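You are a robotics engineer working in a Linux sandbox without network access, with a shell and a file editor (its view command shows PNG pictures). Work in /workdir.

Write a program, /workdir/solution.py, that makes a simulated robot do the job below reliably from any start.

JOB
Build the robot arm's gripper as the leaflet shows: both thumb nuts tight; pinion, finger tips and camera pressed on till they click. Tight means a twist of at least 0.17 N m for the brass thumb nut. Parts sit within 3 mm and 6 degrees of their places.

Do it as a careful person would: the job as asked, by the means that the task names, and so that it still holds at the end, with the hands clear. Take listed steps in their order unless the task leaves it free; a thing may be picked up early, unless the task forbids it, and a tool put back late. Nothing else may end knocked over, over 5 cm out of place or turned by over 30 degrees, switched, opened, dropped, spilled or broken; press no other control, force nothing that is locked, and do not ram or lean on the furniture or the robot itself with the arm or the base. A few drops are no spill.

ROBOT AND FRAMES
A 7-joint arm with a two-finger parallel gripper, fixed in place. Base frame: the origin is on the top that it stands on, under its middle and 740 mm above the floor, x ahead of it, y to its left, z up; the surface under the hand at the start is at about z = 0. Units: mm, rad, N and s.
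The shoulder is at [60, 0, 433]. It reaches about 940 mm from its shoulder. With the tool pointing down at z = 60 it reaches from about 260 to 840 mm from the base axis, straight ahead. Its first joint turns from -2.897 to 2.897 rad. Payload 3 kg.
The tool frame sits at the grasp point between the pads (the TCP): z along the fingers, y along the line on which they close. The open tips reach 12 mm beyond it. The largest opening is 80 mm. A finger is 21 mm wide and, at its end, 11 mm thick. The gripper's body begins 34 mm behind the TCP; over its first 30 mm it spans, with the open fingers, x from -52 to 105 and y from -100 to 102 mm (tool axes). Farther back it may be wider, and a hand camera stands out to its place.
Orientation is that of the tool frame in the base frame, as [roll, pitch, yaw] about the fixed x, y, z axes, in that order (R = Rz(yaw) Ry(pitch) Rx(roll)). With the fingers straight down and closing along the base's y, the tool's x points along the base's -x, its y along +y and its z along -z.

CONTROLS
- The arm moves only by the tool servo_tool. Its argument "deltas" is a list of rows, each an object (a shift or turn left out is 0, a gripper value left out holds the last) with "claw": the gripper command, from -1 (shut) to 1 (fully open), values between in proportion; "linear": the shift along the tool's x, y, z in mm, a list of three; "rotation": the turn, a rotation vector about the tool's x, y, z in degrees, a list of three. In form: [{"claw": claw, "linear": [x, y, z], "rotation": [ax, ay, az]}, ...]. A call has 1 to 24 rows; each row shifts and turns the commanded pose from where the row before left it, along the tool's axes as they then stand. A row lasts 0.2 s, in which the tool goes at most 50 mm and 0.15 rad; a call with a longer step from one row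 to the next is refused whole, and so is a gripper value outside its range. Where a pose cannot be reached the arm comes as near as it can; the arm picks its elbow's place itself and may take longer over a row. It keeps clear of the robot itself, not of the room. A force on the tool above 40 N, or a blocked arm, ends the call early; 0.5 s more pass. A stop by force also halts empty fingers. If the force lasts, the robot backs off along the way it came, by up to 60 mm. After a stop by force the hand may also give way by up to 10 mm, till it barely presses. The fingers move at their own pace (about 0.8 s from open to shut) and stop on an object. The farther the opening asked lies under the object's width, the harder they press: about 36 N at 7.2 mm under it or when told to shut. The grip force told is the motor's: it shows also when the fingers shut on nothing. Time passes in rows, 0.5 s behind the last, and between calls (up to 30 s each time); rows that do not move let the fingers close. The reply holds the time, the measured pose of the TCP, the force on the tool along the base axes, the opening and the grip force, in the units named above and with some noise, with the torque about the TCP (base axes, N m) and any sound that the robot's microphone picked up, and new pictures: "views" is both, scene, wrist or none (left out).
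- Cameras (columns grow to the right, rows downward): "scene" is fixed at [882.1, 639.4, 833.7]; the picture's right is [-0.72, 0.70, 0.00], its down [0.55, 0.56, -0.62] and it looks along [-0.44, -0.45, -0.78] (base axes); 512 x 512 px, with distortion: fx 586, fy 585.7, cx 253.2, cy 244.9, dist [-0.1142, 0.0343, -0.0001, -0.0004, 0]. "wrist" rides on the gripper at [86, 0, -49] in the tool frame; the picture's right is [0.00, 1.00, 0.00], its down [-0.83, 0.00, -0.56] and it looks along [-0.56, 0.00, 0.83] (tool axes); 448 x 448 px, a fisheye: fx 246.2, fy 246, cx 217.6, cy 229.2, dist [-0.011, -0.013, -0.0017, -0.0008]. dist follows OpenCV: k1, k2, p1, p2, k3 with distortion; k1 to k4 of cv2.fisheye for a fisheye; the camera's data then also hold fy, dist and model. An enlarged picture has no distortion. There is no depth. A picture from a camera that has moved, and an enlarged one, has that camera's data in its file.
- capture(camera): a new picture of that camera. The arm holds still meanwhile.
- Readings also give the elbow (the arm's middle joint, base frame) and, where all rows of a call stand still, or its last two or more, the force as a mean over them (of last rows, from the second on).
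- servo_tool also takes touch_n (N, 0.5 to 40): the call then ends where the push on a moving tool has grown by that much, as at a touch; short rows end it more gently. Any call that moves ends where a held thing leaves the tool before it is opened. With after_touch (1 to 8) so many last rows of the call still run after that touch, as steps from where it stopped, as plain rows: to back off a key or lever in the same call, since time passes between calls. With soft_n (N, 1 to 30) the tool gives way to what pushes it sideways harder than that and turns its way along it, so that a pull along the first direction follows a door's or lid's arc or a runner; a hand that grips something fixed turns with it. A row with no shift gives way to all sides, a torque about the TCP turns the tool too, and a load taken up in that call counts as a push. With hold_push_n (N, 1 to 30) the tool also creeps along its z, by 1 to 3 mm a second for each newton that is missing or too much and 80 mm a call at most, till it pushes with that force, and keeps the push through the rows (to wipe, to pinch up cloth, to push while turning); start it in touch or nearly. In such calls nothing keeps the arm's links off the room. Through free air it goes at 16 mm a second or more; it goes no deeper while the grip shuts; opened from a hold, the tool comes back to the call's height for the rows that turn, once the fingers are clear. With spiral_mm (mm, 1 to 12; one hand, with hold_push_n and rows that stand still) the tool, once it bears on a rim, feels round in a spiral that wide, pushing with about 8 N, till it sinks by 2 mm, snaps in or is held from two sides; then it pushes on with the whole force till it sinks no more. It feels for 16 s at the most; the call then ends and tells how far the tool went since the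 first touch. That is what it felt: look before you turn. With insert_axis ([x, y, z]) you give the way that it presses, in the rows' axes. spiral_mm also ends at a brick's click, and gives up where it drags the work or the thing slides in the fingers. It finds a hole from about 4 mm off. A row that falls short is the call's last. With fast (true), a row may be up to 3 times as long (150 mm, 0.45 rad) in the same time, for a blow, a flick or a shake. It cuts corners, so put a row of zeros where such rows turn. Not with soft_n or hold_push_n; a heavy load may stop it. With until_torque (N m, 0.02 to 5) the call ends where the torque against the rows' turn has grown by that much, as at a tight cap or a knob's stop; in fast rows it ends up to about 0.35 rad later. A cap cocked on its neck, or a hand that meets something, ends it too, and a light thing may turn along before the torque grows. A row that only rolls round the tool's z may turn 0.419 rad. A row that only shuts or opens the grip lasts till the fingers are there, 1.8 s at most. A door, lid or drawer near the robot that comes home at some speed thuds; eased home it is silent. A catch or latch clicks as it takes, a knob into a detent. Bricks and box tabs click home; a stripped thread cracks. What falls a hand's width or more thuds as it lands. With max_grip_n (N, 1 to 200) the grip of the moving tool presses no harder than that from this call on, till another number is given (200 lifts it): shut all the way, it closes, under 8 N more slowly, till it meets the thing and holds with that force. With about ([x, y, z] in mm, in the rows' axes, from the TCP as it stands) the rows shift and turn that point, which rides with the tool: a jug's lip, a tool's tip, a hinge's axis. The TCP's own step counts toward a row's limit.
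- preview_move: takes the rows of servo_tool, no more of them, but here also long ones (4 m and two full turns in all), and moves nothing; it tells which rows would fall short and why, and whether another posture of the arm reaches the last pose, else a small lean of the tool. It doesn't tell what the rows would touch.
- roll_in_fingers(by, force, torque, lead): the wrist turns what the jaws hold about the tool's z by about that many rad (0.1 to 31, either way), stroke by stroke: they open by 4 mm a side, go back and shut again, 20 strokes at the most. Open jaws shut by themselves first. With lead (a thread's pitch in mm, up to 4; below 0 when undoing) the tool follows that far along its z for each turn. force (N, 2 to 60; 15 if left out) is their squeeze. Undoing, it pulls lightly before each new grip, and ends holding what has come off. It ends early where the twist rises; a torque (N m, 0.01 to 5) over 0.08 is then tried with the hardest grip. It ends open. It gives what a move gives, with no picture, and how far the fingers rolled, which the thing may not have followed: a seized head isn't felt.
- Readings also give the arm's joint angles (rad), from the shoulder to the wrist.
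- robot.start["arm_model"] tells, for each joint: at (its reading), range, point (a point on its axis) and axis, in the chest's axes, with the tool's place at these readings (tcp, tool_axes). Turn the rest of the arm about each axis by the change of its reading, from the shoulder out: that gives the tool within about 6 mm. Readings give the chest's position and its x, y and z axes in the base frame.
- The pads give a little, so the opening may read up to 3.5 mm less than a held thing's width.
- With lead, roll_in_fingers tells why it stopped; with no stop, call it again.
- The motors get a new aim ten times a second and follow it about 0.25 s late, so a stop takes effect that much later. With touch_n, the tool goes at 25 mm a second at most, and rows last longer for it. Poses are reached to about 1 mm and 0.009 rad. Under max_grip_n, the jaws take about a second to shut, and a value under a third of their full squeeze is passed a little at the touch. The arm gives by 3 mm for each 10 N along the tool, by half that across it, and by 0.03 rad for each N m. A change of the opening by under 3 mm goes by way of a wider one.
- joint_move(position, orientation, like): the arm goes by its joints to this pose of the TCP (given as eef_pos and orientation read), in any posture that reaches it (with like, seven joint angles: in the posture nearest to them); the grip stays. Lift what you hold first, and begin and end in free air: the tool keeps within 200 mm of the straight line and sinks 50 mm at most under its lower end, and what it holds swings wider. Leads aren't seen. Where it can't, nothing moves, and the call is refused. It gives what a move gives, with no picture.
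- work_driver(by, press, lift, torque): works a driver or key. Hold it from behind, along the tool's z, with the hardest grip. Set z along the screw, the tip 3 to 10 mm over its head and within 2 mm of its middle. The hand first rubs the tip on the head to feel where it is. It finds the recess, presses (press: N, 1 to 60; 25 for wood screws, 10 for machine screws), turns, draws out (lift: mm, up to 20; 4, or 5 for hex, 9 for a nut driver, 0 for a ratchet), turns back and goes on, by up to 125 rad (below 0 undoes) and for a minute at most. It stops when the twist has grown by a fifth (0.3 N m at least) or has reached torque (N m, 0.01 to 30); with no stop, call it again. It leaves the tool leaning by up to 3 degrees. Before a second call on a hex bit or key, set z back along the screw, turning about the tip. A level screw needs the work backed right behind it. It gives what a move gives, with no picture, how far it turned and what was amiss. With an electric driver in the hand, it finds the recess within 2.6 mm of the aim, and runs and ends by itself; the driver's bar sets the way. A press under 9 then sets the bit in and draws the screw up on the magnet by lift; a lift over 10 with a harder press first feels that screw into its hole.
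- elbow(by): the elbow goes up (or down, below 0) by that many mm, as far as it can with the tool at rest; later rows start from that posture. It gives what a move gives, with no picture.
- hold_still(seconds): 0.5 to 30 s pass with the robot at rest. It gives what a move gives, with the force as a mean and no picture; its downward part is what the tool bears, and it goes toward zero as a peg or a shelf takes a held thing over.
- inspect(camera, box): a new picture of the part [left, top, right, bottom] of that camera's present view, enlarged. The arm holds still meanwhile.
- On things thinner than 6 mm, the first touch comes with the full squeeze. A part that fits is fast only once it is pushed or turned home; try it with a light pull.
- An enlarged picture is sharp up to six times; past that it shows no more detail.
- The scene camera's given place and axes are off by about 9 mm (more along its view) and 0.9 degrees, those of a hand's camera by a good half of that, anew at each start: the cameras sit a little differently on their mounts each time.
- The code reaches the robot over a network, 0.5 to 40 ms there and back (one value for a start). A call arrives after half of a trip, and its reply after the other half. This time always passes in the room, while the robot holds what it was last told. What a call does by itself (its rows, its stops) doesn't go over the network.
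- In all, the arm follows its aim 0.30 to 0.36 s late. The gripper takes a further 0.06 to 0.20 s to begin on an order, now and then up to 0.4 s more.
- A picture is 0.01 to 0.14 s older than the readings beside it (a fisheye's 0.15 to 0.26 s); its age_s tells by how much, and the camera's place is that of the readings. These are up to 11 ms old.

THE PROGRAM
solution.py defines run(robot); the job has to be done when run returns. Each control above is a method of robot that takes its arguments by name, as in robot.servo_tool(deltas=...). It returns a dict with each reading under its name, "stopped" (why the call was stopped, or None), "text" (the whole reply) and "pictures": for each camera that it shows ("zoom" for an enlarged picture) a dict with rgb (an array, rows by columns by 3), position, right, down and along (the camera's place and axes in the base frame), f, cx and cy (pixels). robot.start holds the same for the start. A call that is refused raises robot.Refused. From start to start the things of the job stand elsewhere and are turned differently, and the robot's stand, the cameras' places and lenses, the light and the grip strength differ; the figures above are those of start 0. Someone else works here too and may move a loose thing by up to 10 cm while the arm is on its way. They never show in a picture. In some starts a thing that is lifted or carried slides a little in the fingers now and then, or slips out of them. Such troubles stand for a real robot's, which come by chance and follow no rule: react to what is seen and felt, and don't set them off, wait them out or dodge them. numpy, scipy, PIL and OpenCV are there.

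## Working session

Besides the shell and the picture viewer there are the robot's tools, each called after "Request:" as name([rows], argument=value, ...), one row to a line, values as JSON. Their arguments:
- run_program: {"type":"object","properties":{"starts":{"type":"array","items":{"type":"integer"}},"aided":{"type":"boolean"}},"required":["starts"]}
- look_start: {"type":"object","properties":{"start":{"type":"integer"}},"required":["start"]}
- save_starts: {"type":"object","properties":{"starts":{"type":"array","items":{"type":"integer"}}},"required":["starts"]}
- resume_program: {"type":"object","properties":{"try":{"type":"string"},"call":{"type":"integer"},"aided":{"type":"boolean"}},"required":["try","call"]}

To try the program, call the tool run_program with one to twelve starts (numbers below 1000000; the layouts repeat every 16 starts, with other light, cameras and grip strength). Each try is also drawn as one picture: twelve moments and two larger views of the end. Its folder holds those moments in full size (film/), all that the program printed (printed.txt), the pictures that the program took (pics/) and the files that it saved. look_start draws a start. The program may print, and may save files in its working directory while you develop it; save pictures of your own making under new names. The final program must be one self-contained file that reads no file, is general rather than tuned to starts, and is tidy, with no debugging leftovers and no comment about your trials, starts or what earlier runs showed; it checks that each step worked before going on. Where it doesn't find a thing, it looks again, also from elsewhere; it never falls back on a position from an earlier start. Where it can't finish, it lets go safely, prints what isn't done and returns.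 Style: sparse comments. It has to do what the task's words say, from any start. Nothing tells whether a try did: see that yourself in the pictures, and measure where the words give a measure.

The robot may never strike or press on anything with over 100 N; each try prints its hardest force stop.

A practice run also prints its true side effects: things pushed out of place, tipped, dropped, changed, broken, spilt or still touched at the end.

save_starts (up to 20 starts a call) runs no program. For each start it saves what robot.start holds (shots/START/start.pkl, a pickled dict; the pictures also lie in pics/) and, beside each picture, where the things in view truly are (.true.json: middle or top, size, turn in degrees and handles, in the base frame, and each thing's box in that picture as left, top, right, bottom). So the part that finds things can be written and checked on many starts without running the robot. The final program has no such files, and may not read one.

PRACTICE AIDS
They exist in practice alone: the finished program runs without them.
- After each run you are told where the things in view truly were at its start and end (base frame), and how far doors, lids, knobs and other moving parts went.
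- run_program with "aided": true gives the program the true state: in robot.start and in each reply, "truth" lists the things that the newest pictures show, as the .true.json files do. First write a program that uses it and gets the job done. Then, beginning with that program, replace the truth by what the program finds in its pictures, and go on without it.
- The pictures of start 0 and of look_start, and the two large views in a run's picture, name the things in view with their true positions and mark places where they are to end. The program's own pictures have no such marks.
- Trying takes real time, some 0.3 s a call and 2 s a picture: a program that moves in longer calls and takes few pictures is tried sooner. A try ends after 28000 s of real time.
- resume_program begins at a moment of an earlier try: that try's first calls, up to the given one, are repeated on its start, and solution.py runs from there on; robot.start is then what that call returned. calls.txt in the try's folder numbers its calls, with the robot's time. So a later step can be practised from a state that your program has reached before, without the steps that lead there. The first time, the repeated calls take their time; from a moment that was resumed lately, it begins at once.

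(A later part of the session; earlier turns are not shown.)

```bash
cd /workdir; cat dev/geo.py dev/models.py
```

```text
from functools import cached_property
from itertools import product

import cv2
import numpy as np
from scipy.spatial import ConvexHull, cKDTree
from scipy.spatial.transform import Rotation


# ---------------------------------------------------------------- frames

def turn(vector):
    return Rotation.from_rotvec(np.asarray(vector, float)).as_matrix()


def frame(place=(0, 0, 0), axes=None):
    T = np.eye(4)
    T[:3, 3] = place
    if axes is not None:
        T[:3, :3] = axes
    return T


def flat(x, y, z, yaw):
    return frame((x, y, z), turn((0, 0, yaw)))


def apply(T, points):
    return np.asarray(points, float) @ T[:3, :3].T + T[:3, 3]


def inverse(T):
    return frame(-T[:3, :3].T @ T[:3, 3], T[:3, :3].T)


def shifted(T, by):
    return frame(T[:3, 3] + by, T[:3, :3])


def yaw_of(T):
    return np.arctan2(T[1, 0], T[0, 0])


def wrap(angle, period=2 * np.pi):
    return (angle + period / 2) % period - period / 2


def rotation_between(A, B):
    """The rotation vector, in base axes, that takes A's axes to B's."""
    return Rotation.from_matrix(B[:3, :3] @ A[:3, :3].T).as_rotvec()


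# ---------------------------------------------------------------- solids

class Solid:
    """A convex body: the hull of its corners, grown by a radius."""

    def __init__(self, corners, radius=0.0):
        self.corners = np.asarray(corners, float)
        self.radius = radius


def prism(outline, z0, z1, radius=0.0):
    return Solid([(x, y, z) for z in {z0 + radius, z1 - radius} for x, y in outline], radius)


def box(x0, x1, y0, y1, z0, z1, radius=0.0):
    r = radius
    return prism([(x, y) for x in (x0 + r, x1 - r) for y in (y0 + r, y1 - r)], z0, z1, r)


def circle(x, y, r, n=36):
    a = np.arange(n) * 2 * np.pi / n
    return np.c_[x + r * np.cos(a), y + r * np.sin(a)]


def rod(x, y, r, z0, z1, radius=0.0):
    return prism(circle(x, y, r - radius), z0, z1, radius)


def rounded(hx, hy, r):
    ring = circle(0, 0, r, 24) @ turn((0, 0, np.pi / 24))[:2, :2] / np.cos(np.pi / 24)
    return ring + np.sign(ring) * (hx - r, hy - r)


def surface(solids, spacing):
    """Points all over the faces of the solids."""
    points = []
    for solid in solids:
        hull = ConvexHull(solid.corners)
        for corners, plane in zip(solid.corners[hull.simplices], hull.equations):
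            n = int(np.linalg.norm(corners - corners[[1, 2, 0]], axis=1).max() / spacing) + 1
            shares = np.array([(i, j, n - i - j) for i in range(n + 1) for j in range(n + 1 - i)]) / n
            points.append(shares @ corners + plane[:3] * solid.radius)
    points = np.concatenate(points)
    points = points[np.argsort(-np.abs(points).sum(1))]
    return points[np.unique(np.round(points / spacing), axis=0, return_index=True)[1]]


def bounds(solids):
    return (np.min([s.corners.min(0) - s.radius for s in solids], 0),
            np.max([s.corners.max(0) + s.radius for s in solids], 0))


def distance_to_block(origin, rays, solid, T, margin=0.0):
    """How far the rays go before they meet the solid's bounding box; inf where they miss it."""
    low, high = bounds([solid])
    start, along = apply(inverse(T), origin), rays @ T[:3, :3] + 1e-9
    a, b = (low - margin - start) / along, (high + margin - start) / along
    enter, leave = np.minimum(a, b).max(1), np.maximum(a, b).min(1)
    return np.where((enter < leave) & (leave > 0), enter, np.inf)


def behind(eye, points, blocks):
    """Which of the points the blocks hide from the eye."""
    ways = np.linalg.norm(points - eye, axis=1)
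    hidden = np.zeros(len(points), bool)
    for solid, T in blocks:
        hidden |= distance_to_block(eye, (points - eye) / ways[:, None], solid, T, 0.5) < ways - 3
    return hidden


# ---------------------------------------------------------------- pictures

class View:
    """A picture with its camera, and the solids of the hand where they show in it."""

    def __init__(self, picture):
        self.picture = picture
        self.rgb = np.asarray(picture['rgb'])
        self.focal = np.array([picture['f'], picture.get('fy', picture['f'])])
        self.centre = np.array([picture['cx'], picture['cy']])
        self.model = picture.get('model')
        self.dist = np.asarray(picture.get('dist', ()), float)
        axes = np.array([picture['right'], picture['down'], picture['along']], float)
        u, _, vt = np.linalg.svd(axes)
        self.pose = frame(picture['position'], (u @ vt).T)
        self.inks = {}
        self.hand = []

    def depth(self, points):
        return (points - self.pose[:3, 3]) @ self.pose[:3, 2]

    def project(self, points):
        q = (np.atleast_2d(points) - self.pose[:3, 3]) @ self.pose[:3, :3]
        if self.model == 'fisheye':
            r = np.maximum(np.hypot(q[:, 0], q[:, 1]), 1e-9)
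            t = np.arctan2(r, q[:, 2])
            xy = q[:, :2] * (t * np.polyval([*self.dist[::-1], 1], np.minimum(t * t, 2)) / r)[:, None]
        else:
            xy = q[:, :2] / np.maximum(q[:, 2:], 1e-3)
            if self.model:
                r2 = np.minimum((xy ** 2).sum(1, keepdims=True), 1)
                xy = xy * (1 + self.dist[0] * r2 + self.dist[1] * r2 ** 2)
        return xy * self.focal + self.centre

    def rays(self, pixels):
        seen = (np.atleast_2d(pixels) - self.centre) / self.focal
        if self.model == 'fisheye':
            r = np.maximum(np.linalg.norm(seen, axis=1), 1e-9)
            t = r
            for _ in range(6):
                t = r / np.polyval([*self.dist[::-1], 1], np.minimum(t * t, 2))
            q = np.c_[seen * (np.sin(t) / r)[:, None], np.cos(t)]
        else:
            xy = seen
            for _ in range(6 if self.model else 0):
                r2 = (xy ** 2).sum(1, keepdims=True)
                xy = seen / (1 + self.dist[0] * r2 + self.dist[1] * r2 ** 2)
            q = np.c_[xy, np.ones(len(xy))]
        return q / np.linalg.norm(q, axis=1, keepdims=True) @ self.pose[:3, :3].T

    def on_level(self, pixels, z):
        rays = self.rays(pixels)
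        return self.pose[:3, 3] + rays * ((z - self.pose[2, 3]) / np.minimum(rays[:, 2], -0.02))[:, None]

    def ink(self, name):
        """A one-channel picture in which the named colour is high."""
        if name not in self.inks:
            rgb = cv2.GaussianBlur(self.rgb.astype(np.float32), (0, 0), 0.8)
            r, g, b = np.moveaxis(rgb, 2, 0)
            total = r + g + b + 45
            self.inks[name] = {
                'light': lambda: total / total.mean() / 2,
                'dark': lambda: -total / total.mean() / 2,
                'black': lambda: -1.5 * (2 * g - r - b) / total - total / total.mean() / 2,
                'white': lambda: (r - 0.3 * g) / total.mean() * 2,
                'blue': lambda: (2 * b - r - g) / total,
                'warm': lambda: 2 * (r - b) / total,
                'green': lambda: 3 * (2 * g - r - b) / total - total / total.mean() / 3,
            }[name]()
        return self.inks[name]


def sample(image, pixels):
    pixels = pixels.astype(np.float32)
    return cv2.remap(image, pixels[..., 0], pixels[..., 1], cv2.INTER_LINEAR, borderMode=cv2.BORDER_REPLICATE)


def hull_of(view, solid, T):
    """The solid's outline in the picture: corner numbers, pixels, outward normals, radius in pixels."""
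    corners = apply(T, solid.corners)
    pixels = view.project(corners)
    order = cv2.convexHull(pixels.astype(np.float32), returnPoints=False)[:, 0]
    ring = pixels[order]
    sides = np.roll(ring, -1, 0) - ring
    normals = np.c_[sides[:, 1], -sides[:, 0]] / np.maximum(np.linalg.norm(sides, axis=1, keepdims=True), 1e-9)
    return order, ring, normals, solid.radius * view.focal[0] / max(view.depth(corners.mean(0)), 1)


def within(hull, pixels, margin):
    _, ring, normals, radius = hull
    return (pixels @ normals.T - (ring * normals).sum(1)).max(1) < radius + margin


def outline(view, solids, T, hiding=(), spacing=4.0):
    """Points on the joint outline of the solids: in their frame, normals in the picture, radii."""
    hulls = [hull_of(view, s, T) for s in solids]
    points, normals, radii, owner = [], [], [], []
    for i, (solid, (order, ring, outward, _)) in enumerate(zip(solids, hulls)):
        ends = np.r_[0, np.cumsum(np.linalg.norm(np.roll(ring, -1, 0) - ring, axis=1))]
        at = np.linspace(0, ends[-1], int(np.clip(ends[-1] / spacing, 4, 400)), endpoint=False) + 1e-3
        side = np.clip(np.searchsorted(ends, at) - 1, 0, len(order) - 1)
        share = ((at - ends[side]) / np.maximum(np.diff(ends)[side], 1e-9))[:, None]
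        points.append(solid.corners[order[side]] * (1 - share) + solid.corners[np.roll(order, -1)[side]] * share)
        normals.append(outward[side])
        radii.append(np.full(len(at), solid.radius))
        owner.append(np.full(len(at), i))
    points, normals, radii, owner = map(np.concatenate, (points, normals, radii, owner))
    pixels = edge_pixels(view, apply(T, points), normals, radii)
    keep = ((pixels > 4) & (pixels < np.array(view.rgb.shape[1::-1]) - 5)).all(1)
    for i, hull in enumerate(hulls):
        keep &= (owner == i) | ~within(hull, pixels + 2 * normals, 0.3)
    for solid, place in view.hand:
        keep &= ~within(hull_of(view, solid, place), pixels, 5)
    keep &= ~behind(view.pose[:3, 3], apply(T, points), hiding)
    return points[keep], normals[keep], radii[keep]


def edge_pixels(view, points, normals, radii):
    """Where rounded edges show: a sphere off the lens axis is drawn wider."""
    rays = points - view.pose[:3, 3]
    across = np.c_[-normals[:, 1], normals[:, 0], np.zeros(len(normals))] @ view.pose[:3, :3].T
    out = np.cross(across, rays)
    out /= np.maximum(np.linalg.norm(out, axis=1, keepdims=True), 1e-9)
    return view.project(points + out * radii[:, None])


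def find_edges(view, ink, pixels, normals, reach):
    """The offsets along the normals at which the ink drops most, and the size of the drop."""
    steps = np.arange(-reach - 3, reach + 3.1, 0.5)
    line = pixels[:, None] + normals[:, None] * steps[:, None]
    side = np.c_[-normals[:, 1], normals[:, 0]][:, None]
    level = sum(sample(view.ink(ink), line + k * side) for k in (-1, 0, 1)) / 3
    drop = level[:, :-4] - level[:, 4:]
    at = steps[2:-2]
    best = np.argmax((drop * np.exp(-0.5 * (at / (reach + 1)) ** 2))[:, 2:-2], axis=1) + 2
    rows = np.arange(len(pixels))
    strength = drop[rows, best]
    colour = sum(sample(view.rgb.astype(np.float32), line + k * side) for k in (-1, 0, 1))
    change = np.linalg.norm(colour[:, :-4] - colour[:, 4:], axis=2)
    near = best[:, None] + np.arange(-2, 3)
    best = np.clip(best + np.argmax(change[rows[:, None], near], axis=1) - 2, 1, len(at) - 2)
    a, b, c = (change[rows, best + k] for k in (-1, 0, 1))
    return at[best] + 0.25 * np.clip((a - c) / np.minimum(a - 2 * b + c, -1e-6), -2, 2), strength


def fit_edges(scene, start, spread, reaches=(12, 8, 5, 3, 3)):
    """Fits parameters so that model outlines meet the edges in pictures.

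    scene(x) lists (view, pose, features, hiding), a feature being (solids, ink); spread is
    how far each parameter is expected to lie from its start. Returns the parameters, the
    share of the outline that was matched, and the parameters' standard errors.
    """
    start, spread = np.asarray(start, float), np.asarray(spread, float)
    x = start.copy()
    step = np.minimum(spread * 1e-3, 1e-3)
    for reach in reaches:
        marks = []
        for i, (view, T, features, hiding) in enumerate(scene(x)):
            found = []
            for solids, ink in features:
                points, normals, radii = outline(view, solids, T, hiding)
                if len(points):
                    pixels = edge_pixels(view, apply(T, points), normals, radii)
                    offset, strength = find_edges(view, ink, pixels, normals, reach)
                    bulge = ((pixels - view.project(apply(T, points))) * normals).sum(1)
                    leeway = np.maximum(0.45 * view.focal[0] / np.linalg.norm(apply(T, points) - view.pose[:3, 3], axis=1), 1.5)
                    found.append((points, normals, (pixels * normals).sum(1) + offset - bulge, strength, leeway))
            if found:
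                marks.append((i, *map(np.concatenate, zip(*found))))
        if not marks:
            return x, 0.0, spread

        def misses(x):
            now = scene(x)
            return np.concatenate([(now[i][0].project(apply(now[i][1], p)) * n).sum(1) - at for i, p, n, at, *_ in marks])

        trust = np.clip((np.concatenate([m[4] for m in marks]) - 0.01) / 0.05, 0, 1)
        miss = misses(x)
        J = np.array([(misses(x + d) - miss) / d.sum() for d in np.diag(step)]).T
        move = np.zeros(len(x))
        for scale in np.geomspace(reach, max(reach / 4, 0.7), 8):
            left = miss + J @ move
            weight = trust / (1 + (left / scale) ** 2) ** 2 / 9
            H = J.T @ (J * weight[:, None]) + np.diag(spread ** -2.0)
            move = -np.linalg.solve(H, J.T @ (miss * weight) + (x - start) / spread ** 2)
        x = x + move
    scene(x)
    matched = np.mean((np.abs(miss + J @ move) < np.concatenate([m[5] for m in marks])) & (trust > 0.3))
    return x, matched, np.sqrt(np.diag(np.linalg.inv(H)))


# ---------------------------------------------------------------- the kit
# Each part has its origin on its underside. The housing's is on the table, under the servo's
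# shaft, with the camera's peg at +x, +y.

DECK, RIM, POST_TOP, STUD_TOP = 34.8, 40.5, 59.5, 74.6
STUDS = (46.0, -46.0)
PEG = (50.0, 48.0)
JAW_POST = 38.0


def jaw_solids():
    teeth = [prism([(x - 2.1, 18.8), (x + 2.1, 18.8), (x + 0.5, 14.1), (x - 0.5, 14.1), (x, 21)], 0, 24)
             for x in -72.7 + 2 * np.pi * np.arange(12)]
    return [box(-76, 5, 18.8, 30.9, 0, 24), box(-5, 5, -8, 20, 14.5, 24), box(-5, 5, -8, 8, 14.5, 43.8),
            box(-2.9, 2.9, -5, 5, 42, 56.8, 0.5), *teeth]


def pinion_solids():
    tooth = np.array([(12.5, -1.7), (12.5, 1.7), (16, 1.35), (16, -1.35), (17.9, 0.5), (17.9, -0.5)])
    return [rod(0, 0, 13.5, 1, 11.2), *[prism(tooth @ turn((0, 0, k * np.pi / 8))[:2, :2], 1, 11.2) for k in range(16)]]


SOLIDS = {
    'housing': [box(-83.8, 83.8, -58, 58, 0, 6), prism(rounded(66, 57, 6.5), 6, DECK),
                *[rod(0, y, 7.4, DECK, POST_TOP) for y in STUDS], *[rod(0, y, 2.9, POST_TOP, STUD_TOP, 0.5) for y in STUDS],
                *[box(*sides, DECK, RIM) for sides in ((-66, 66, 31.4, 34.9), (-66, 66, -34.9, -31.4), (62, 66, -34.9, 34.9),
                                                       (-66, -62, -34.9, 34.9), (20, 62, -13.7, 13.7), (-62, -40, -13.7, 13.7))]],
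    'peg': [box(PEG[0] - 4, PEG[0] + 4, PEG[1] - 4, PEG[1] + 4, DECK, 46.4, 0.4)],
    'servo': [box(-30, 10, -10, 10, 0, 37.2, 0.5), box(-37, 17, -9.8, 9.8, 27.8, 29.8, 0.3),
              rod(0, 0, 6.3, 36, 39.6), rod(0, 0, 3, 39.1, 46.2, 0.5)],
    'pinion': pinion_solids(),
    'jaw': jaw_solids(),
    'bridge': [prism(rounded(18.5, 56.5, 8.5), 0, 4, 0.5), box(-8, 8, -14, 14, 0, 16, 1)],
    'nut': [rod(0, 0, 12.15, 4.5, 14), rod(0, 0, 7, 0, 5)],
    'tip': [box(-7.5, 7.5, -10, 10, 0, 23.2, 1.8)],
    'camera': [box(-9, 9, -9, 9, 0, 22.3, 1.6), rod(0, 0, 6.5, 21, 27.8, 0.5)],
    'leaflet': [box(-210, 210, -3, 0, 0, 297)],
    'wall': [box(-900, 900, -262, -260, 0, 600)],
    'stand': [box(-180, 147, -135, 215, 70, 100), rod(0, 0, 109, 0, 70)],
}
LEAFLET_LEAN = frame(axes=turn((0.47, 0, 0)))
POCKET = box(-30.5, 10.5, -10.5, 10.5, DECK, DECK)

# Outlines that show as edges, each with the ink that is higher inside it.
FEATURES = {
    'housing': [(SOLIDS['housing'], 'white'), (SOLIDS['peg'], 'dark'), ([POCKET], 'dark'),
                ([box(20.1, 62, -13.7, 13.7, 40.2, 40.2)], 'light'), ([box(-62, -40.1, -13.7, 13.7, 40.2, 40.2)], 'light'),
                ([box(-62, 62, -31.4, 31.4, RIM, RIM)], 'dark')],
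    'servo': [(SOLIDS['servo'][:3], 'dark'), (SOLIDS['servo'][3:], 'warm')],
    'pinion': [(SOLIDS['pinion'], 'warm')],
    'jaw': [(SOLIDS['jaw'], 'blue')],
    'bridge': [(SOLIDS['bridge'], 'black'), ([rod(0, y, 3.5, 4, 4) for y in STUDS], 'dark')],
    'nut': [(SOLIDS['nut'], 'warm'), ([rod(0, 0, 3.65, 14, 14)], 'dark')],
    'tip': [(SOLIDS['tip'], 'warm')],
    'camera': [(SOLIDS['camera'][:1], 'green'), (SOLIDS['camera'][1:], 'black')],
}
COUNT = {'bridge': 1, 'servo': 1, 'pinion': 1, 'jaw': 2, 'nut': 2, 'tip': 2, 'camera': 1}
SYMMETRY = {'housing': 2, 'servo': 1, 'pinion': 16, 'jaw': 1, 'bridge': 2, 'nut': 24, 'tip': 2, 'camera': 4}
SURFACES = {kind: surface(solids, {'leaflet': 12, 'wall': 35, 'stand': 8}.get(kind, 3)) for kind, solids in SOLIDS.items()}
SURFACES['bridge'] = surface([box(-18.5, 18.5, -56.5, 56.5, 0, 4), SOLIDS['bridge'][1]], 3)


class Thing:
    def __init__(self, kind, pose, score=1.0):
        self.kind, self.pose, self.score = kind, pose, score
        self.grade = 0.0

    def overlaps(self, other):
        large = {self.kind, other.kind} <= {'servo', 'bridge'} or self.kind == other.kind == 'jaw'
        return np.linalg.norm((self.middle - other.middle)[:2]) < (30 if large else 12)

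    @property
    def middle(self):
        return apply(self.pose, np.mean(bounds(SOLIDS[self.kind]), 0))

    @property
    def radius(self):
        return np.linalg.norm(np.ptp(SURFACES[self.kind], axis=0)) / 2

    @property
    def points(self):
        return apply(self.pose, SURFACES[self.kind])

    @property
    def blocks(self):
        return [(solid, self.pose) for solid in SOLIDS[self.kind][:8 if self.kind == 'housing' else 4]]
```

```bash
cd /workdir; cat dev/sight.py dev/plan.py dev/debug.py dev/exp_snap.py
```

```text
# ---------------------------------------------------------------- finding things

def table_tint(view):
    """The table's colour in this picture, or None if too little of it shows."""
    r, g, b = np.moveaxis(view.rgb.astype(np.float32), 2, 0)
    green = (g > 1.12 * r) & (g > 1.02 * b) & (g > 30)
    return np.median(tints(view)[green], 0) if green.mean() > 0.03 else None


def tints(view):
    r, g, b = np.moveaxis(np.log(cv2.GaussianBlur(view.rgb.astype(np.float32), (0, 0), 0.6) + 8), 2, 0)
    return np.dstack([r - g, b - g, g])


def colour_masks(view, table):
    red, blue, light = np.moveaxis(tints(view) - table, 2, 0)
    hue, strength = np.degrees(np.arctan2(blue, red)), np.hypot(red, blue)
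    bare = ((strength < 0.1) & (light > -0.9)).astype(np.float32)
    light = light - cv2.blur(light * bare, (81, 81)) / (cv2.blur(bare, (81, 81)) + 0.01)
    plain = (hue > -8) & (hue < 58) & (strength > 0.16) & (strength < 0.48)
    grey = (red > -0.06) & (strength < 0.48) & (light < np.where(plain, -0.02, -0.7))
    return {
        'table': (strength < 0.12) & (light > -0.65),
        'white': plain & (light > -0.3),
        'servo': grey,
        'bridge': grey,
        'jaw': (hue > 75) & (hue < 135) & (strength > 0.3),
        'tip': (hue > -12) & (hue < 15) & (strength > 0.55),
        'pinion': (hue > -40) & (hue < -12) & (strength > 0.45),
        'nut': (hue > -85) & (hue < -40) & (strength > 0.35),
        'camera': (hue > -178) & (hue < -115) & (strength > 0.13) & (light < 0.1),
    }


def covered(view, blocks, margin):
    """The pixels in which any of the blocks shows, or the rim of the lens."""
    rows, columns = view.rgb.shape[:2]
    grid = np.stack(np.meshgrid(np.arange(1.5, columns, 4), np.arange(1.5, rows, 4)), -1)
    rays = view.rays(grid.reshape(-1, 2))
    hit = rays @ view.pose[:3, 2] < 0.56
    for solid, T in blocks:
        hit |= np.isfinite(distance_to_block(view.pose[:3, 3], rays, solid, T, margin))
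    return cv2.resize(hit.reshape(grid.shape[:2]).astype(np.float32), (columns, rows)) > 0.3


def silhouette(view, solids, T, scale=1.0):
    """The solids drawn on a small patch, and the patch's corner in the scaled picture."""
    rings = [view.project(apply(T, s.corners + s.radius * np.sign(s.corners - s.corners.mean(0)))) * scale for s in solids]
    corner = np.floor(np.concatenate(rings).min(0)).astype(int) - 5
    size = np.clip(np.ceil(np.concatenate(rings).max(0)).astype(int) + 6 - corner, 1, 2000)
    patch = np.zeros(size[::-1], np.uint8)
    for ring in rings:
        cv2.fillConvexPoly(patch, cv2.convexHull(np.round((ring - corner) * 16).astype(np.int32)), 1, shift=4)
    return patch, corner


def cut(image, corner, size):
    """A part of the image; zero where it lies outside."""
    shift = np.float32([[1, 0, -corner[0]], [0, 1, -corner[1]]])
    return cv2.warpAffine(image, shift, (int(size[0]), int(size[1])), flags=cv2.INTER_NEAREST)


def match(view, evidence, kind, poses, reach):
    """Slides the kind's silhouette, in each pose, over evidence (+1 its colour, -1 not, 0 unknown)."""
    solids = SOLIDS[kind]
    low, high = bounds(solids)
    middle = Thing(kind, poses[0]).middle
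    per_mm = np.linalg.norm(np.diff(view.project([middle, middle + view.pose[:3, 0]]), axis=0))
    scale = min(1.0, 55 / (np.linalg.norm(high - low) * per_mm))
    small = cv2.warpAffine(cv2.GaussianBlur(evidence, (0, 0), 0.4 / scale), np.float32([[scale, 0, 0], [0, scale, 0]]),
                           tuple(int(n * scale) + 1 for n in evidence.shape[::-1]))
    slack = int(reach * per_mm * scale) + 2
    best = Thing(kind, poses[0], -1.0)
    for T in poses:
        patch, corner = silhouette(view, solids, T, scale)
        ring = cv2.dilate(patch, np.ones((7, 7), np.uint8)) - patch
        near = cut(small, corner - slack, np.array(patch.shape[::-1]) + 2 * slack)
        score = (cv2.matchTemplate(near, patch.astype(np.float32), cv2.TM_CCORR)
                 - cv2.matchTemplate(np.maximum(near, 0), ring.astype(np.float32), cv2.TM_CCORR)) / max(patch.sum(), 1)
        _, top, _, at = cv2.minMaxLoc(score)
        if top > best.score:
            middle = Thing(kind, T).middle
            moved = view.on_level(view.project(middle) + (np.array(at) - slack) / scale, middle[2])[0]
            best = Thing(kind, shifted(T, moved - middle), top)
    return best


def turned_poses(kind, place, count=24):
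    """The kind upright with its middle over place, in all turns that look different."""
    middle = np.mean(bounds(SOLIDS[kind]), 0) * (1, 1, 0)
    period = 2 * np.pi / SYMMETRY[kind]
    turns = 1 if kind == 'nut' else max(count // SYMMETRY[kind], 4)
    return [flat(*place[:2], 0, k * period / turns) @ frame(-middle) for k in range(turns)]


def refine(view, thing, hiding=(), reaches=(8, 5, 3, 3)):
    """The thing after a fit of its place and turn; its score is the share of its outline found."""
    def pose(x):
        return shifted(thing.pose, (x[0], x[1], 0)) @ frame(axes=turn(thing.pose[2, :3] * x[2]))
    x, matched, _ = fit_edges(lambda x: [(view, pose(x), FEATURES[thing.kind], hiding)], np.zeros(3), (4, 4, 0.15), reaches)
    return Thing(thing.kind, pose(x), matched)


def with_shaft(view, brass, T, score):
    """A servo at T, scored by whether brass shows where its shaft would be."""
    patch, corner = silhouette(view, [rod(0, 0, 6, 38, 47)], T)
    return Thing('servo', T, score + (0.1 if cut(brass.astype(np.uint8), corner, patch.shape[::-1])[patch > 0].any() else -0.2))


def spot(view, table, hiding, kinds=COUNT):
    """The loose parts that stand on the table in this picture."""
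    masks = colour_masks(view, table)
    blind = covered(view, hiding, 3)
    coloured = np.any([masks[kind] for kind in ('jaw', 'tip', 'pinion', 'nut', 'camera')], 0)
    found = []
    for kind in kinds:
        low, high = bounds(SOLIDS[kind])
        evidence = np.where(blind, 0, np.where(masks[kind], 1, np.where(coloured, -0.2, -1))).astype(np.float32)
        if kind in ('camera', 'servo', 'nut'):
            evidence[(evidence < 0) & ~masks['table']] = 0.0
        if kind == 'camera':
            evidence[masks['servo'] & ~blind] = 0.7
        tried = ~masks[kind]
        for _ in range(8):
            count, labels, stats, centres = cv2.connectedComponentsWithStats(((evidence > 0) & ~tried).astype(np.uint8))
            places = view.on_level(centres, 0.4 * high[2])
            area = stats[:, 4] * (np.linalg.norm(places - view.pose[:3, 3], axis=1) / view.focal[0]) ** 2
            area /= np.prod(np.sort(high - low)[1:])
            likely = [i for i in range(1, count) if 0.1 < area[i] < 5 and stats[i, 4] > 12 and np.hypot(*places[i, :2]) < 1050]
            if not likely:
                break
            i = min(likely, key=lambda i: abs(np.log(area[i] / 0.8)))
            thing = match(view, evidence, kind, turned_poses(kind, places[i]), 0.5 * np.linalg.norm(high - low))
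            thing = match(view, evidence, kind, [thing.pose @ flat(0, 0, 0, a) for a in (0, -0.13, -0.065, 0.065, 0.13)], 8)
            if kind == 'servo':
                thing = max((with_shaft(view, masks['nut'], T, thing.score)
                             for T in (thing.pose, thing.pose @ flat(-20, 0, 0, np.pi))), key=lambda t: t.score)
            patch, corner = silhouette(view, SOLIDS[kind], thing.pose)
            ring = cv2.dilate(patch, np.ones((9, 9), np.uint8)) > patch
            on_table = cut(masks['table'].astype(np.uint8), corner, patch.shape[::-1])[ring].mean()
            if thing.score > 0.3 and on_table > 0.25:
                found.append(thing)
                taken = cut(cv2.dilate(patch, np.ones((3, 3), np.uint8)), -corner, blind.shape[::-1]) > 0
                evidence[taken] = 0
                blind |= taken & (kind == 'bridge' and thing.score > 0.55)
            else:
                tried |= labels == i
    kept = []
    for thing in sorted(found, key=lambda t: -t.score):
        if not any(thing.overlaps(other) for other in kept):
            kept.append(thing)
    return kept


CELL = 5.0
GROUND = np.dstack([*np.meshgrid(*[np.arange(-220, 220) * CELL] * 2), np.zeros((440, 440))])


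def ground_map(view, image, z=0.0):
    """The image as seen from above, at a level, in the cells of GROUND."""
    places = GROUND + (0, 0, z)
    pixels = view.project(places.reshape(-1, 3)).reshape(*places.shape[:2], 2)
    seen = ((pixels > 0) & (pixels < np.array(image.shape[::-1]) - 1)).all(2) & (view.depth(places) > 50)
    return sample(image.astype(np.float32), pixels) * seen


def find_housing(view, table):
    """A white block with table all round it; which end is which is left open."""
    masks = colour_masks(view, table)
    radius = np.hypot(*np.mgrid[-28:29, -28:29]) * CELL
    disc, ring = radius < 55, (radius > 112) & (radius < 140)
    white, green = ground_map(view, masks['white'], 20), ground_map(view, masks['table'], 20)
    score = cv2.filter2D(white, -1, disc / disc.sum()) * cv2.filter2D(green, -1, ring / ring.sum())
    place = GROUND[np.unravel_index(np.argmax(score), score.shape)]
    evidence = np.where(masks['white'], 1, np.where(masks['table'], -1, 0.2)).astype(np.float32)
    housing = match(view, evidence, 'housing', turned_poses('housing', place, 48), 40)
    return housing if score.max() > 0.35 and housing.score > 0.5 else None


def find_leaflet(view, table, housing):
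    """The leaflet, by its lower edge: white behind it, table in front and beyond both ends."""
    masks = colour_masks(view, table)
    white, green = ground_map(view, masks['white']), ground_map(view, masks['table'])
    row, column = np.round(housing.pose[1::-1, 3] / CELL + len(white) / 2).astype(int)
    white, green, places = (m[max(row - 130, 0):row + 130, max(column - 130, 0):column + 130] for m in (white, green, GROUND))
    down_rows, across = np.mgrid[-52:53, -52:53] * CELL
    best, found = 0.45, None
    for yaw in np.radians(np.arange(0, 360, 3)):
        x, y = across * np.cos(yaw) + down_rows * np.sin(yaw), down_rows * np.cos(yaw) - across * np.sin(yaw)
        behind, front = (np.abs(x) < 205) & (y < 0) & (y > -45), (np.abs(x) < 210) & (y > 0) & (y < 20)
        ends = (np.abs(np.abs(x) - 230) < 18) & (np.abs(y + 5) < 8)
        score = (cv2.filter2D(white, -1, behind / behind.sum())
                 * cv2.filter2D(green, -1, 0.7 * front / front.sum() + 0.3 * ends / ends.sum()))
        score *= (housing.pose[:2, 3] - places[..., :2]) @ (-np.sin(yaw), np.cos(yaw)) > 60
        if score.max() > best:
            best = score.max()
            found = Thing('leaflet', flat(*places[np.unravel_index(np.argmax(score), score.shape)], yaw) @ LEAFLET_LEAN, best)
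    return found


# ---------------------------------------------------------------- choosing a grip

class Grip:
    """A way to hold a part: over (x, y) of it, with the finger ends at height `floor`.

    The hand may lean about its closing line, stand off along the pads, and come in askew;
    `square` is its pose on the part once the fingers have turned that straight.
    """

    def __init__(self, kind, x, y, floor, yaw, lean=0.0, off=0.0, skew=0.0):
        self.kind, self.x, self.y, self.floor, self.yaw, self.lean, self.off, self.skew = kind, x, y, floor, yaw, lean, off, skew
        upright = frame((off, 0, floor + 5 * np.cos(lean) + 10.5 * abs(np.sin(lean))), down(0) @ turn((0, lean, 0)))
        self.square, self.pose = (backed(flat(x, y, 0, a) @ upright, 7) for a in (yaw, yaw + skew))

    @cached_property
    def width(self):
        return self.breadth(self.square)

    @cached_property
    def span(self):
        return self.breadth(self.pose)

    @cached_property
    def depth(self):
        """How far the fingers reach down the part's sides."""
        x, y, z = apply(inverse(self.pose), SURFACES[self.kind]).T
        return 12 - z[(np.abs(x) < 25) & (np.abs(y) < 25)].min(initial=12)

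    def breadth(self, pose):
        x, y, z = apply(inverse(pose), SURFACES[self.kind]).T
        return 2 * np.abs(y[(np.abs(x) < 11) & (z < 12.5) & (np.abs(y) < 32)]).max(initial=0)


def grips(kind, x, y, floor, count=4, first=0.0):
    return [Grip(kind, x, y, floor, first + k * 2 * np.pi / count) for k in range(count)]


GRIPS = {
    'servo': grips('servo', -18, 0, 30.5, 2),
    'pinion': grips('pinion', 0, 0, 2.2, 16, np.pi / 16),
    'jaw': grips('jaw', 0, 0, 26.5),
    'bridge': grips('bridge', 0, 0, 6),
    'nut': grips('nut', 0, 0, 3, 24),
    'tip': grips('tip', 0, 0, 7) + grips('tip', 0, 0, 14),
    'camera': grips('camera', 0, 0, 10) + grips('camera', 0, 0, 14.5),
}
# Grips that do for moving a part aside, each list with its handicap.
SPARE_GRIPS = {
    'servo': [(0, grips('servo', -10, 0, 22, 2) + grips('servo', -10, 0, 30.5, 2))],
    'pinion': [(0, GRIPS['pinion']), (0.3, grips('pinion', 0, 0, 7, 16, np.pi / 16))],
    'jaw': [(0, GRIPS['jaw']), (0.2, grips('jaw', -35, 22.5, 10, 2)), (0.5, grips('jaw', -62, 22.5, 12, 2))],
    'bridge': [(0, GRIPS['bridge']), *[(handicap, grips('bridge', 0, side * y, 0.8, 2, np.pi / 2))
                                       for handicap, y in ((0.8, 32), (1.0, 42), (1.3, 48), (1.5, 52)) for side in (1, -1)]],
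    'nut': [(0, grips('nut', 0, 0, 4, 12)), (0.15, grips('nut', 0, 0, 8, 12))],
    'tip': [(0, grips('tip', 0, 0, 7)), (0.1, grips('tip', 0, 0, 14))],
    'camera': [(0, grips('camera', 0, 0, 8)), (0.1, grips('camera', 0, 0, 14))],
}


def room_to_grip(part, grip, points):
    """The opening to come in with, and the room that it leaves."""
    T = part.pose @ grip.pose
    if in_reach(T) and clearance(T, HAND_BODY, points, 2) > 1.2 and grip.width > 0 and in_reach(backed(T, grip.depth + 20)):
        for gap in (14, 8):
            blocks = hand_blocks(grip.span + gap)
            room = clearance(T, blocks, points, 8)
            if room > (3 if gap > 8 else 1.2) and clearance(T, blocks, part.points, 2) > 1:
                return grip.span + gap, room - (gap < 14)
    return 0, 0


def fitting_grips(points, part, seat, wrist=0.0):
    """Grips with room where the part lies and at its seat, best first: (grip, opening, seat as turned)."""
    seats = [seat @ flat(0, 0, 0, k * 2 * np.pi / SYMMETRY[part.kind]) for k in range(SYMMETRY[part.kind])]
    options, at_seat = [], {}
    for grip in GRIPS[part.kind]:
        opening, space = room_to_grip(part, grip, points)
        for turned in seats if space > 0 else ():
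            T, P = part.pose @ grip.pose, turned @ grip.pose
            key = (*np.round(P[:3, 0], 2), grip.floor, round(grip.width))
            if key not in at_seat:
                at_seat[key] = clearance(P, hand_blocks(grip.width + 6), points, 6) if in_reach(P) else 0
            if at_seat[key] > 1:
                effort = abs(wrist_turn(T) - wrist) + abs(wrist_turn(P) - wrist_turn(T))
                options.append((0.3 * effort + 0.3 * grip.floor - space - at_seat[key], len(options), grip, opening, turned))
    return [option[2:] for option in sorted(options)]


def shifting_grips(points, part, worst=np.inf):
    """Grips that do for moving the part elsewhere, the least awkward first: (grip, opening)."""
    skews = (0,) if part.kind in ('nut', 'pinion') else (0, -0.15, 0.15, -0.3, 0.3, -0.5, 0.5, -0.7, 0.7)
    ways = [(handicap + 0.8 * abs(lean) + 0.06 * abs(off) + 2.5 * abs(skew), base, lean, off, skew)
            for handicap, bases in SPARE_GRIPS[part.kind] for base in bases
            for off, skew in (product((0, -4, 4, -7, 7), skews) if base.floor > 1 else product([0], skews[:3]))
            for lean in (0, -0.2, 0.2, -0.35, 0.35, -0.5, 0.5, 0.65, 0.76, 0.83, 0.88)]
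    options = []
    for awkward, base, lean, off, skew in sorted(ways, key=lambda way: way[0]):
        if awkward > min([worst, *(option[0] + 0.1 for option in options)]):
            break
        grip = Grip(part.kind, base.x, base.y, base.floor, base.yaw, lean, off, skew)
        opening, space = room_to_grip(part, grip, points)
        if space > 0:
            stretch = max(np.linalg.norm(wrist_of(part.pose @ grip.pose) - SHOULDER) - 690, 0)
            options.append((awkward + 0.02 * stretch + 3 / (space + 0.5) - 0.35, len(options), grip, opening))
    return [option[2:] for option in sorted(options)]


def free_places(room, part, grip, seat):
    """Poses on bare table where the part can be set down from this grip and taken up again to be fitted."""
    points = room.points(without=part)
    middle = np.mean(bounds(SOLIDS[part.kind]), 0) * (1, 1, 0)
    outline = (SURFACES[part.kind][::10] - middle) * (1, 1, 0)
    bare = cv2.distanceTransform(room.bare.astype(np.uint8), cv2.DIST_L2, 5) * CELL
    places = GROUND[::5, ::5][bare[::5, ::5] > 35]
    out = np.linalg.norm(places[:, :2] - SHOULDER[:2], axis=1)
    places = places[(out > 300) & (out < 660) & (np.linalg.norm(places[:, :2] - room.housing.pose[:2, 3], axis=1) > 150)]
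    others = cKDTree(points[:, :2])
    effort = (np.linalg.norm(places - part.middle, axis=1) + 0.5 * np.linalg.norm(places - seat[:3, 3], axis=1)
              - 3 * np.minimum(others.query(places[:, :2])[0], 60 + part.radius))
    start = wrist_turn(part.pose @ grip.square)
    for place in places[np.argsort(effort)][:150]:
        for spin in (0, 0.5, -0.5, 1, -1, 1.6, -1.6, 2.3, -2.3, 3.1):
            there = Thing(part.kind, flat(*place, yaw_of(part.pose) + spin) @ frame(-middle))
            foot = apply(there.pose, outline + middle)
            T = there.pose @ grip.square
            if (sample(bare, foot[None, :, :2] / CELL + len(bare) / 2).min() > 25 and others.query(foot[:, :2])[0].min() > 25
                    and in_reach(T) and in_reach(backed(T, 80)) and in_reach(raised(T, 100)) and abs(wrist_turn(T) - start) < 3.5
                    and clearance(T, hand_blocks(grip.width + 14), points) > 2.5 and fitting_grips(points, there, seat)):
                yield there.pose
                break


import pickle, time
np.set_printoptions(suppress=True, linewidth=200, precision=3)
LOG = []
def DEBUG(**k):
    for v in k.get('views', []): v.inks = {}
    def plain(v):
        if isinstance(v, View): return dict(picture=v.picture, pose=v.pose.copy(), tool=getattr(v, 'tool', None), width=getattr(v, 'width', None))
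        if isinstance(v, Thing): return (v.kind, v.pose.copy(), v.score)
        if isinstance(v, (list, tuple)): return [plain(u) for u in v]
        return v
    with open('log.pkl', 'ab') as f: pickle.dump({n: plain(v) for n, v in k.items()}, f)
_look = Arm.look
def look(self, *a):
    v = _look(self, *a); v.width = self.width; return v
Arm.look = look
class Spy:
    def __init__(s, robot): s.r = robot; s.n = 0
    def __getattr__(s, name):
        f = getattr(s.r, name)
        if name in ('start', 'Refused'): return f
        def call(**k):
            r = f(**k); s.n += 1
            with open('spy.txt', 'a') as o:
                keep = [l for l in r['text'].split('\n') if not l.startswith(('chest', 'elbow'))]
                o.write(f"{s.n} {name} {({a: b for a, b in k.items() if a != 'deltas'})} rows={len(k.get('deltas', []))} | " + ' | '.join(keep) + '\n')
            if r.get('truth'): TRUTH[:] = r['truth']
            return r
        return call
TRUTH = []

def say(*a):
    with open('say.txt', 'a') as f: print(*a, file=f)
_print = print
def print(*a, **k):
    _print(*a, **k)
    if not k: say('!!', *a)

def run(robot):
    b=Builder(Spy(robot)); arm=b.arm
    b.find_housing(); b.survey()
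    step=STEPS[-1]; seat=b.seat_of(step); part=b.locate('camera')
    grip,opening,seat=fitting_grips(b.room.points(without=part),part,seat,0)[0]
    b.pick(part,grip,opening); b.carry(seat,50)
    P=seat@inverse(b.held.pose)
    def show(tag):
        r=arm.reply; heard=[l[7:] for l in r['text'].split('\n') if l.startswith('heard')]
        return f"{tag}:{(arm.pose-P)[:3,3].round(1)}F{arm.force.round(0)}{heard or ''}".replace('. ',' ').replace('  ',' ')
    def z(h): return shifted(arm.aim,((P-arm.aim)[2,3]+h)*UP)
    def centre():
        for _ in range(3):
            arm.move(arm.aim,rest=3)
            if np.hypot(*arm.force[:2])<0.8: break
            arm.move(shifted(arm.aim,arm.force*(.15,.15,0)),rest=3)
    arm.settle(shifted(P,16*UP))
    arm.move(shifted(P,6*UP),3,touch_n=4); _print(show('in'))
    if (arm.pose-P)[2,3]>9: arm.press(10,spiral_mm=3); _print(show('spiral'))
    for k,(h,stepmm,cen) in enumerate([(4,.3,1)]*3+[(4,1,1)]*3+[(4,3,1)]*4+[(4,.3,0)]*3+[(4,3,0)]*4+[(2,.3,0)]*3+[(2,1,0)]*3+[(9,3,0)]*3):
        out=[]
        arm.move(z(3),3,rest=2); arm.move(z(h),3,rest=2); centre()
        if not cen: arm.move(shifted(arm.aim,0.6*np.array([np.cos(2.4*k),np.sin(2.4*k),0])),rest=3)
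        out.append(show('top')); arm.clicked=False
        arm.move(z(-2.5),stepmm,rest=3); out.append(show('dn'))
        _print(k,h,stepmm,cen,' '.join(out))
```

```bash
cd /workdir; ls runs | tail -8; cat runs/029_start9/say.txt | cut -c1-200 | head -190
```

```text
026_start7
027_start2
028_start2
029_start2
029_start9
030_start9
031_start9
032_start9
calibration [500.086 139.868  -0.218  -0.001  -3.273   0.732   1.584   0.012  -0.      0.004] 0.9202856591391623
[('jaw', 833, 207), ('pin', 606, 80), ('ser', 729, 74), ('tip', 646, 144), ('jaw', 536, 272), ('nut', 287, 311), ('nut', 418, 25), ('bri', 375, 220), ('cam', 439, 288)]
== servo 47.6
located servo [728.4  73.9] -112 0.87 0.71
close [0.3 0.7] -0.0 0.99
down 65.4 [232.1 -56.7  42.7] F [ 0.5 -0.2  0.2] w 34.2
held [-0.   0.3 -0.4] [ 0.004 -0.002 -0.01 ] 0.89 w 18.9 20.000000000000004
slide [-0.1 -0.   0.1] [ 0.    -0.001  0.001] 0.2 0.92 0.99 
in 85.8 [-18.6   0.1  49.2] F [-0.1  0.2 -0.1] w 18.9 stopped in row 12: the force on the tool changed b
pressed, left 0.1 87.8 [-18.7   0.1  49.2] F [-1.6 -0.5  4.1] w 18.9
seated [-2.4  0.3] -0.013 0.72 [(array([-10.1,   0.1,  30.2]), 179.0, 0)]
== pinion 93.0
located pinion [606.4  78.8] 6 0.88 0.99
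close [-0.8  0.5] -0.0 0.99
down 108.7 [105.8 -59.5  15.3] F [0.6 0.  0.2] w 48.9
held [ 0.6 -0.1  0.7] [-0.002 -0.002  0.002] 0.83 w 34.3 35.30720336045178
slide [-0.1  0.   0.1] [ 0.001  0.    -0.001] 0.1 0.99 0.98 
in 125.8 [-0.1  0.2 61.7] F [ 0.  -0.7  0.9] w 34.3 heard: snap stopped in row 5: the force on the tool changed by
pressed, left 0.2 127.7 [-0.1  0.3 61.7] F [-1.1 -0.5  4.1] w 34.3
seated [-0.  -0.4] 0.002 0.99 [(array([-0.1,  0.1, 52.2]), 158.0, 0)]
== jaw 1 132.5
located jaw [534.2 269.1] -67 0.84 0.92
close [0.2 0.5] 0.001 0.97
down 153.3 [37.6 92.5 40. ] F [ 0.8 -0.1 -0.1] w 24.2
held [-0.7  0.   1.1] [ 0.002  0.    -0.002] 0.99 w 8.9 10.000000000000005
slide [ 0.  -0.  -0.1] [ 0.    -0.001 -0.001] 0.1 0.97 0.98 
in 172.5 [37.4 -0.1 73.8] F [0.2 0.2 0.2] w 8.9 stopped in row 10: the force on the tool changed b
pressed, left -0.7 174.4 [37.7 -0.1 73.7] F [-1.1 -0.9  4.9] w 8.9
seated [-0.3 -0. ] -0.01 0.91 [(array([ 1.9, 11.1, 63.2]), 0.0, 0)]
== jaw 2 179.3
located jaw [829.9 207.2] -86 0.79 0.95
shift jaw 0 0 26.5 lean 0.2 off 0 skew 0
close [-0.1  0.2] -0.002 1.0
down 193.0 [319.3  31.3  41.5] F [-0.1 -0.2 -0.3] w 24.2
held [-0.6 -0.4  0.9] [ 0.002 -0.001 -0.   ] 0.99 w 9.1 10.000000000000005
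slide [0.  0.1 0.1] [0.001 0.    0.001] 0.2 0.99 0.99 
set down 205.4 [164.1  49.   41.4] F [-0.4 -0.5  0.6] w 9.1 stopped in row 4: the force on the tool changed by
located jaw [675.5 225. ] -86 0.75 0.91
close [-0.1 -0.3] -0.002 1.0
down 226.2 [165.6  49.3  38.4] F [-0.3 -0.5  0.3] w 24.0
held [-0.  -0.3 -0.3] [-0.004  0.002  0.005] 0.99 w 9.4 10.000000000000005
slide [ 0.1 -0.1 -0.1] [ 0.001 -0.003 -0.001] 0.2 0.99 0.75 
in 247.7 [-37.5   0.1  72.4] F [-0.3  1.1  0.3] w 9.4 stopped in row 10: the force on the tool changed b
pressed, left -0.6 249.6 [-37.5   0.2  72.4] F [-0.9 -0.2  4.3] w 9.4
seated [0.8 1.5] -0.008 0.68 [(array([ -2.1, -11.9,  63.2]), -180.0, 0)]
== bridge plate 254.3
located bridge [375.2 218. ] 106 0.83 0.69
close [-0.5  0.9] 0.008 0.89
down 270.5 [-125.1   78.4   17.9] F [-0.2 -0.6  0.5] w 42.1
held [-0.8  0.3 -0.4] [-0.     0.002  0.001] 0.85 w 26.8 28.000000000000004
slide [ 0.  -0.1 -0.1] [ 0.001 -0.008  0.002] 0.3 1.0 0.74 
in 286.1 [-0.4 -0.6 76.4] F [ 0.2 -0.4  1.2] w 26.8
pressed, left -0.9 288.0 [ 0.  -0.6 76.2] F [-0.1  0.1  4.5] w 26.8
seated [ 0.1 -0.4] -0.002 0.57 [(array([-1.1, -0.9, 67.2]), -180.0, 0)]
== thumb nut 1 292.9
located nut [417.2  25.7] 4 0.92 1.0
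close [0.8 0.6] -0.003 0.94
down 308.9 [ -82.1 -113.8   15.7] F [0.2 0.5 0.3] w 38.0
held [-0.7  0.   0.8] [-0.    -0.    -0.001] 0.93 w 23.0 24.299999999999997
slide [ 0.1  0.1 -0.1] [-0.001 -0.    -0.   ] 0.2 0.98 0.93 
in 323.4 [ 1.3 45.9 90. ] F [0.2 0.6 0.9] w 23.0 stopped in row 4: the force on the tool changed by
pressed, left 10.7 325.3 [ 1.2 45.8 90. ] F [0.1 1.  3.9] w 23.0
SPIRAL, left 6.1 332.1 [-1.4 46.  85.4] F [0.2 0.8 7.3] w 23.0 stopped in row 6: it sank and bears again, or is h
stroke 0.05 341.6 [ 0.1 45.3 86. ] F [ 0.3  0.3 -2.8] w 23.7
stroke 0.03 359.6 [-0.2 46.3 85.7] F [ 0.  -1.   0.7] w 24.2
stroke 0.02 377.8 [-0.2 46.4 84.7] F [-0.1 -0.2  0.3] w 24.5
stroke -0.01 395.9 [-0.2 46.4 84.3] F [-0.8  0.7  0. ] w 24.4
stroke 0.00 414.0 [-0.  46.3 83.1] F [0.2 0.4 0.4] w 23.9
stroke -0.01 432.2 [-0.1 46.2 82.2] F [0.4 0.5 0.1] w 24.0
stroke 0.00 450.3 [-0.  46.4 81.6] F [ 0.2 -0.3  0.9] w 24.1
stroke 0.00 468.3 [-0.  46.4 81.3] F [0.  0.2 0.3] w 24.3
stroke 0.04 486.5 [-0.1 45.7 80.2] F [ 0.7 -0.2 -0.4] w 24.2
stroke 0.07 504.9 [-0.  45.6 79.5] F [ 0.  -0.6  0.4] w 24.1
tighten 30.8 [0.19, 0.17, 0.07, 0.15, 0.19, 0.29, 0.27, 0.37, 0.35, 0.36, 0.3, 0.19] 0.27 526.6 [-0.2 45.8 79.2] F [0.4 0.  0.4] w 23.9
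seated [-0.9  0.3] -0.008 0.87 [(array([-0.1, 46.1, 71.2]), -124.0, 0)]
== thumb nut 2 530.3
located nut [286.9 309.6] 8 0.93 1.0
close [-0.9  0.3] -0.006 0.94
down 547.6 [-214.3  169.1   15.1] F [ 0.3 -0.2  0. ] w 38.0
held [-0.4 -0.1 -0.1] [-0.002 -0.    -0.   ] 0.96 w 23.6 24.20753116362942
slide [-0.3  0.1  0.2] [-0.    -0.002 -0.   ] 0.4 0.94 0.91 
in 561.8 [  0.2 -45.9  89.1] F [-0.8 -0.6  0.1] w 23.6 stopped in row 4: the force on the tool changed by
pressed, left 10.5 563.7 [  0.1 -45.7  88.9] F [-3.2 -1.2  4. ] w 23.6
SPIRAL, left 6.4 570.6 [ -0.8 -46.   84.8] F [ 0.2 -0.2  7.5] w 23.2 stopped in row 6: it sank and bears again, or is h
stroke -0.01 580.0 [  0.2 -46.1  86. ] F [-0.4  0.3  0.2] w 23.7
stroke 0.03 598.3 [  0.1 -46.1  85.4] F [-0.4  0.1  0.2] w 24.5
stroke 0.03 616.4 [  0.1 -46.   84.2] F [-0.6  0.3 -1.1] w 24.8
stroke 0.02 634.4 [  0.1 -46.2  83.7] F [-0.6 -0.4 -0.1] w 23.8
stroke -0.04 652.5 [  0.1 -45.7  82.9] F [ 0.1  0.  -0.8] w 23.9
stroke 0.00 670.1 [ -0.1 -46.   81.9] F [-0.3  0.  -0.4] w 24.2
stroke 0.00 688.2 [ -0.2 -45.7  81. ] F [ 0.2 -0.8  0.5] w 24.4
stroke -0.02 706.1 [ -0.1 -46.2  80.4] F [-0.3  0.5 -1. ] w 24.2
stroke 0.00 725.4 [ -0.1 -46.2  80. ] F [ 1.  -0.4 -0.2] w 23.7
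stroke 0.04 743.5 [ -0.  -46.3  79.3] F [ 0.  -0.2 -0.1] w 24.2
stroke 0.04 761.6 [ -0.  -45.9  77.9] F [-0.1  0.2  0.5] w 24.2
tighten 31.2 [0.13, 0.12, 0.29, 0.3, 0.26, 0.29, 0.28, 0.31, 0.21, 0.18, 0.17, 0.17] 0.24 783.8 [ -0.2 -46.   78.5] F [0.5 1.  0. ] w 23.9
seated [-0.6 -0. ] 0.026 0.88 [(array([ -0. , -45.9,  71.2]), -127.0, 0)]
== finger tip 1 787.9
located tip [597.3 251.8] 0 0.89 1.0
close [-0.2  0.8] -0.001 0.85
down 804.0 [ 97.5 113.3  18.9] F [-0.6 -0.7  0.9] w 29.6
held [ 0.2  0.1 -0.4] [ 0.002  0.002 -0.013] 0.56 w 14.5 15.000000000000005
slide [ 0.4 -0.1 -0.1] [-0.001 -0.009  0.002] 0.5 1.0 1.0 
in 819.4 [38.7  0.2 97. ] F [ 0.4 -0.4  1. ] w 14.5
pressed, left -1.0 821.3 [38.3  0.9 96.2] F [-0.5 -0.6  4.3] w 14.5 heard: snap
seated [0.  0.4] -0.011 0.85 [(array([37.9,  0.2, 90.2]), 179.0, 0)]
== finger tip 2 825.6
located tip [644.7 142.9] 116 0.91 1.0
close [0.8 0.5] -0.008 0.85
down 842.3 [146.    3.5  18.6] F [0.4 0.9 0.9] w 29.2
held [ 1.2 -0.1 -0.7] [-0.002 -0.003  0.002] 0.58 w 14.7 15.000000000000005
slide [-0.   0.1  0. ] [-0.    -0.002  0.002] 0.1 1.0 1.0 
in 860.8 [-38.1   0.9  96.6] F [0.2 0.1 0.3] w 14.7 heard: snap stopped in row 7: the force on the tool changed by
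pressed, left -0.4 862.7 [-38.    1.2  96.5] F [-1.2 -0.3  4.9] w 14.7
seated [0.2 0. ] 0.005 0.85 [(array([-38.1,   0.1,  90.2]), 0.0, 0)]
== camera 867.5
located camera [439.9 287.1] 68 0.66 1.0
close [0.1 0.9] -0.001 0.71
down 884.3 [-60.5 148.7  27.5] F [ 0.3  0.7 -0.2] w 32.2
held [-0.2  0.   0.7] [-0.002  0.     0.025] 0.61 w 16.9 18.000000000000004
slide [ 0.1 -0.1 -0.1] [-0.     0.005 -0.001] 0.3 0.77 0.8 
in 899.3 [50.8 47.6 73.1] F [1.5 0.5 0.6] w 17.0 stopped in row 4: the force on the tool changed by
pressed, left 6.3 901.2 [50.1 48.9 68.3] F [-0.4  2.4  1.3] w 17.0
pressed 9, left -0.6 903.1 [50.3 48.9 61.4] F [-1.1  3.6  3.4] w 17.0
pressed 14, left -0.7 905.0 [50.4 49.  61.3] F [-5.3  2.1 13.1] w 17.0
pressed 20, left -0.7 906.9 [50.5 49.  61.3] F [-7.8  1.2 19.5] w 17.0
slide [ 0.1 -0.2 -0.1] [ 0.     0.005 -0.003] 0.3 0.77 0.79 
in 914.9 [50.2 47.7 73.4] F [ 0.3 -0.8  1.1] w 17.0 stopped in row 4: the force on the tool changed by
pressed, left 11.3 916.8 [50.5 47.7 73.3] F [-0.7 -0.1  4.2] w 17.0
SPIRAL, left -0.5 920.9 [49.9 49.4 61.5] F [-0.8  0.1  6.4] w 17.0 heard: snap stopped in row 6: it sank and bears again, or is h
seated [-0.1  0.1] 0.019 0.82 [(array([49.9, 48.2, 48.2]), -89.0, 0)]
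!! finished 10 927.3
```

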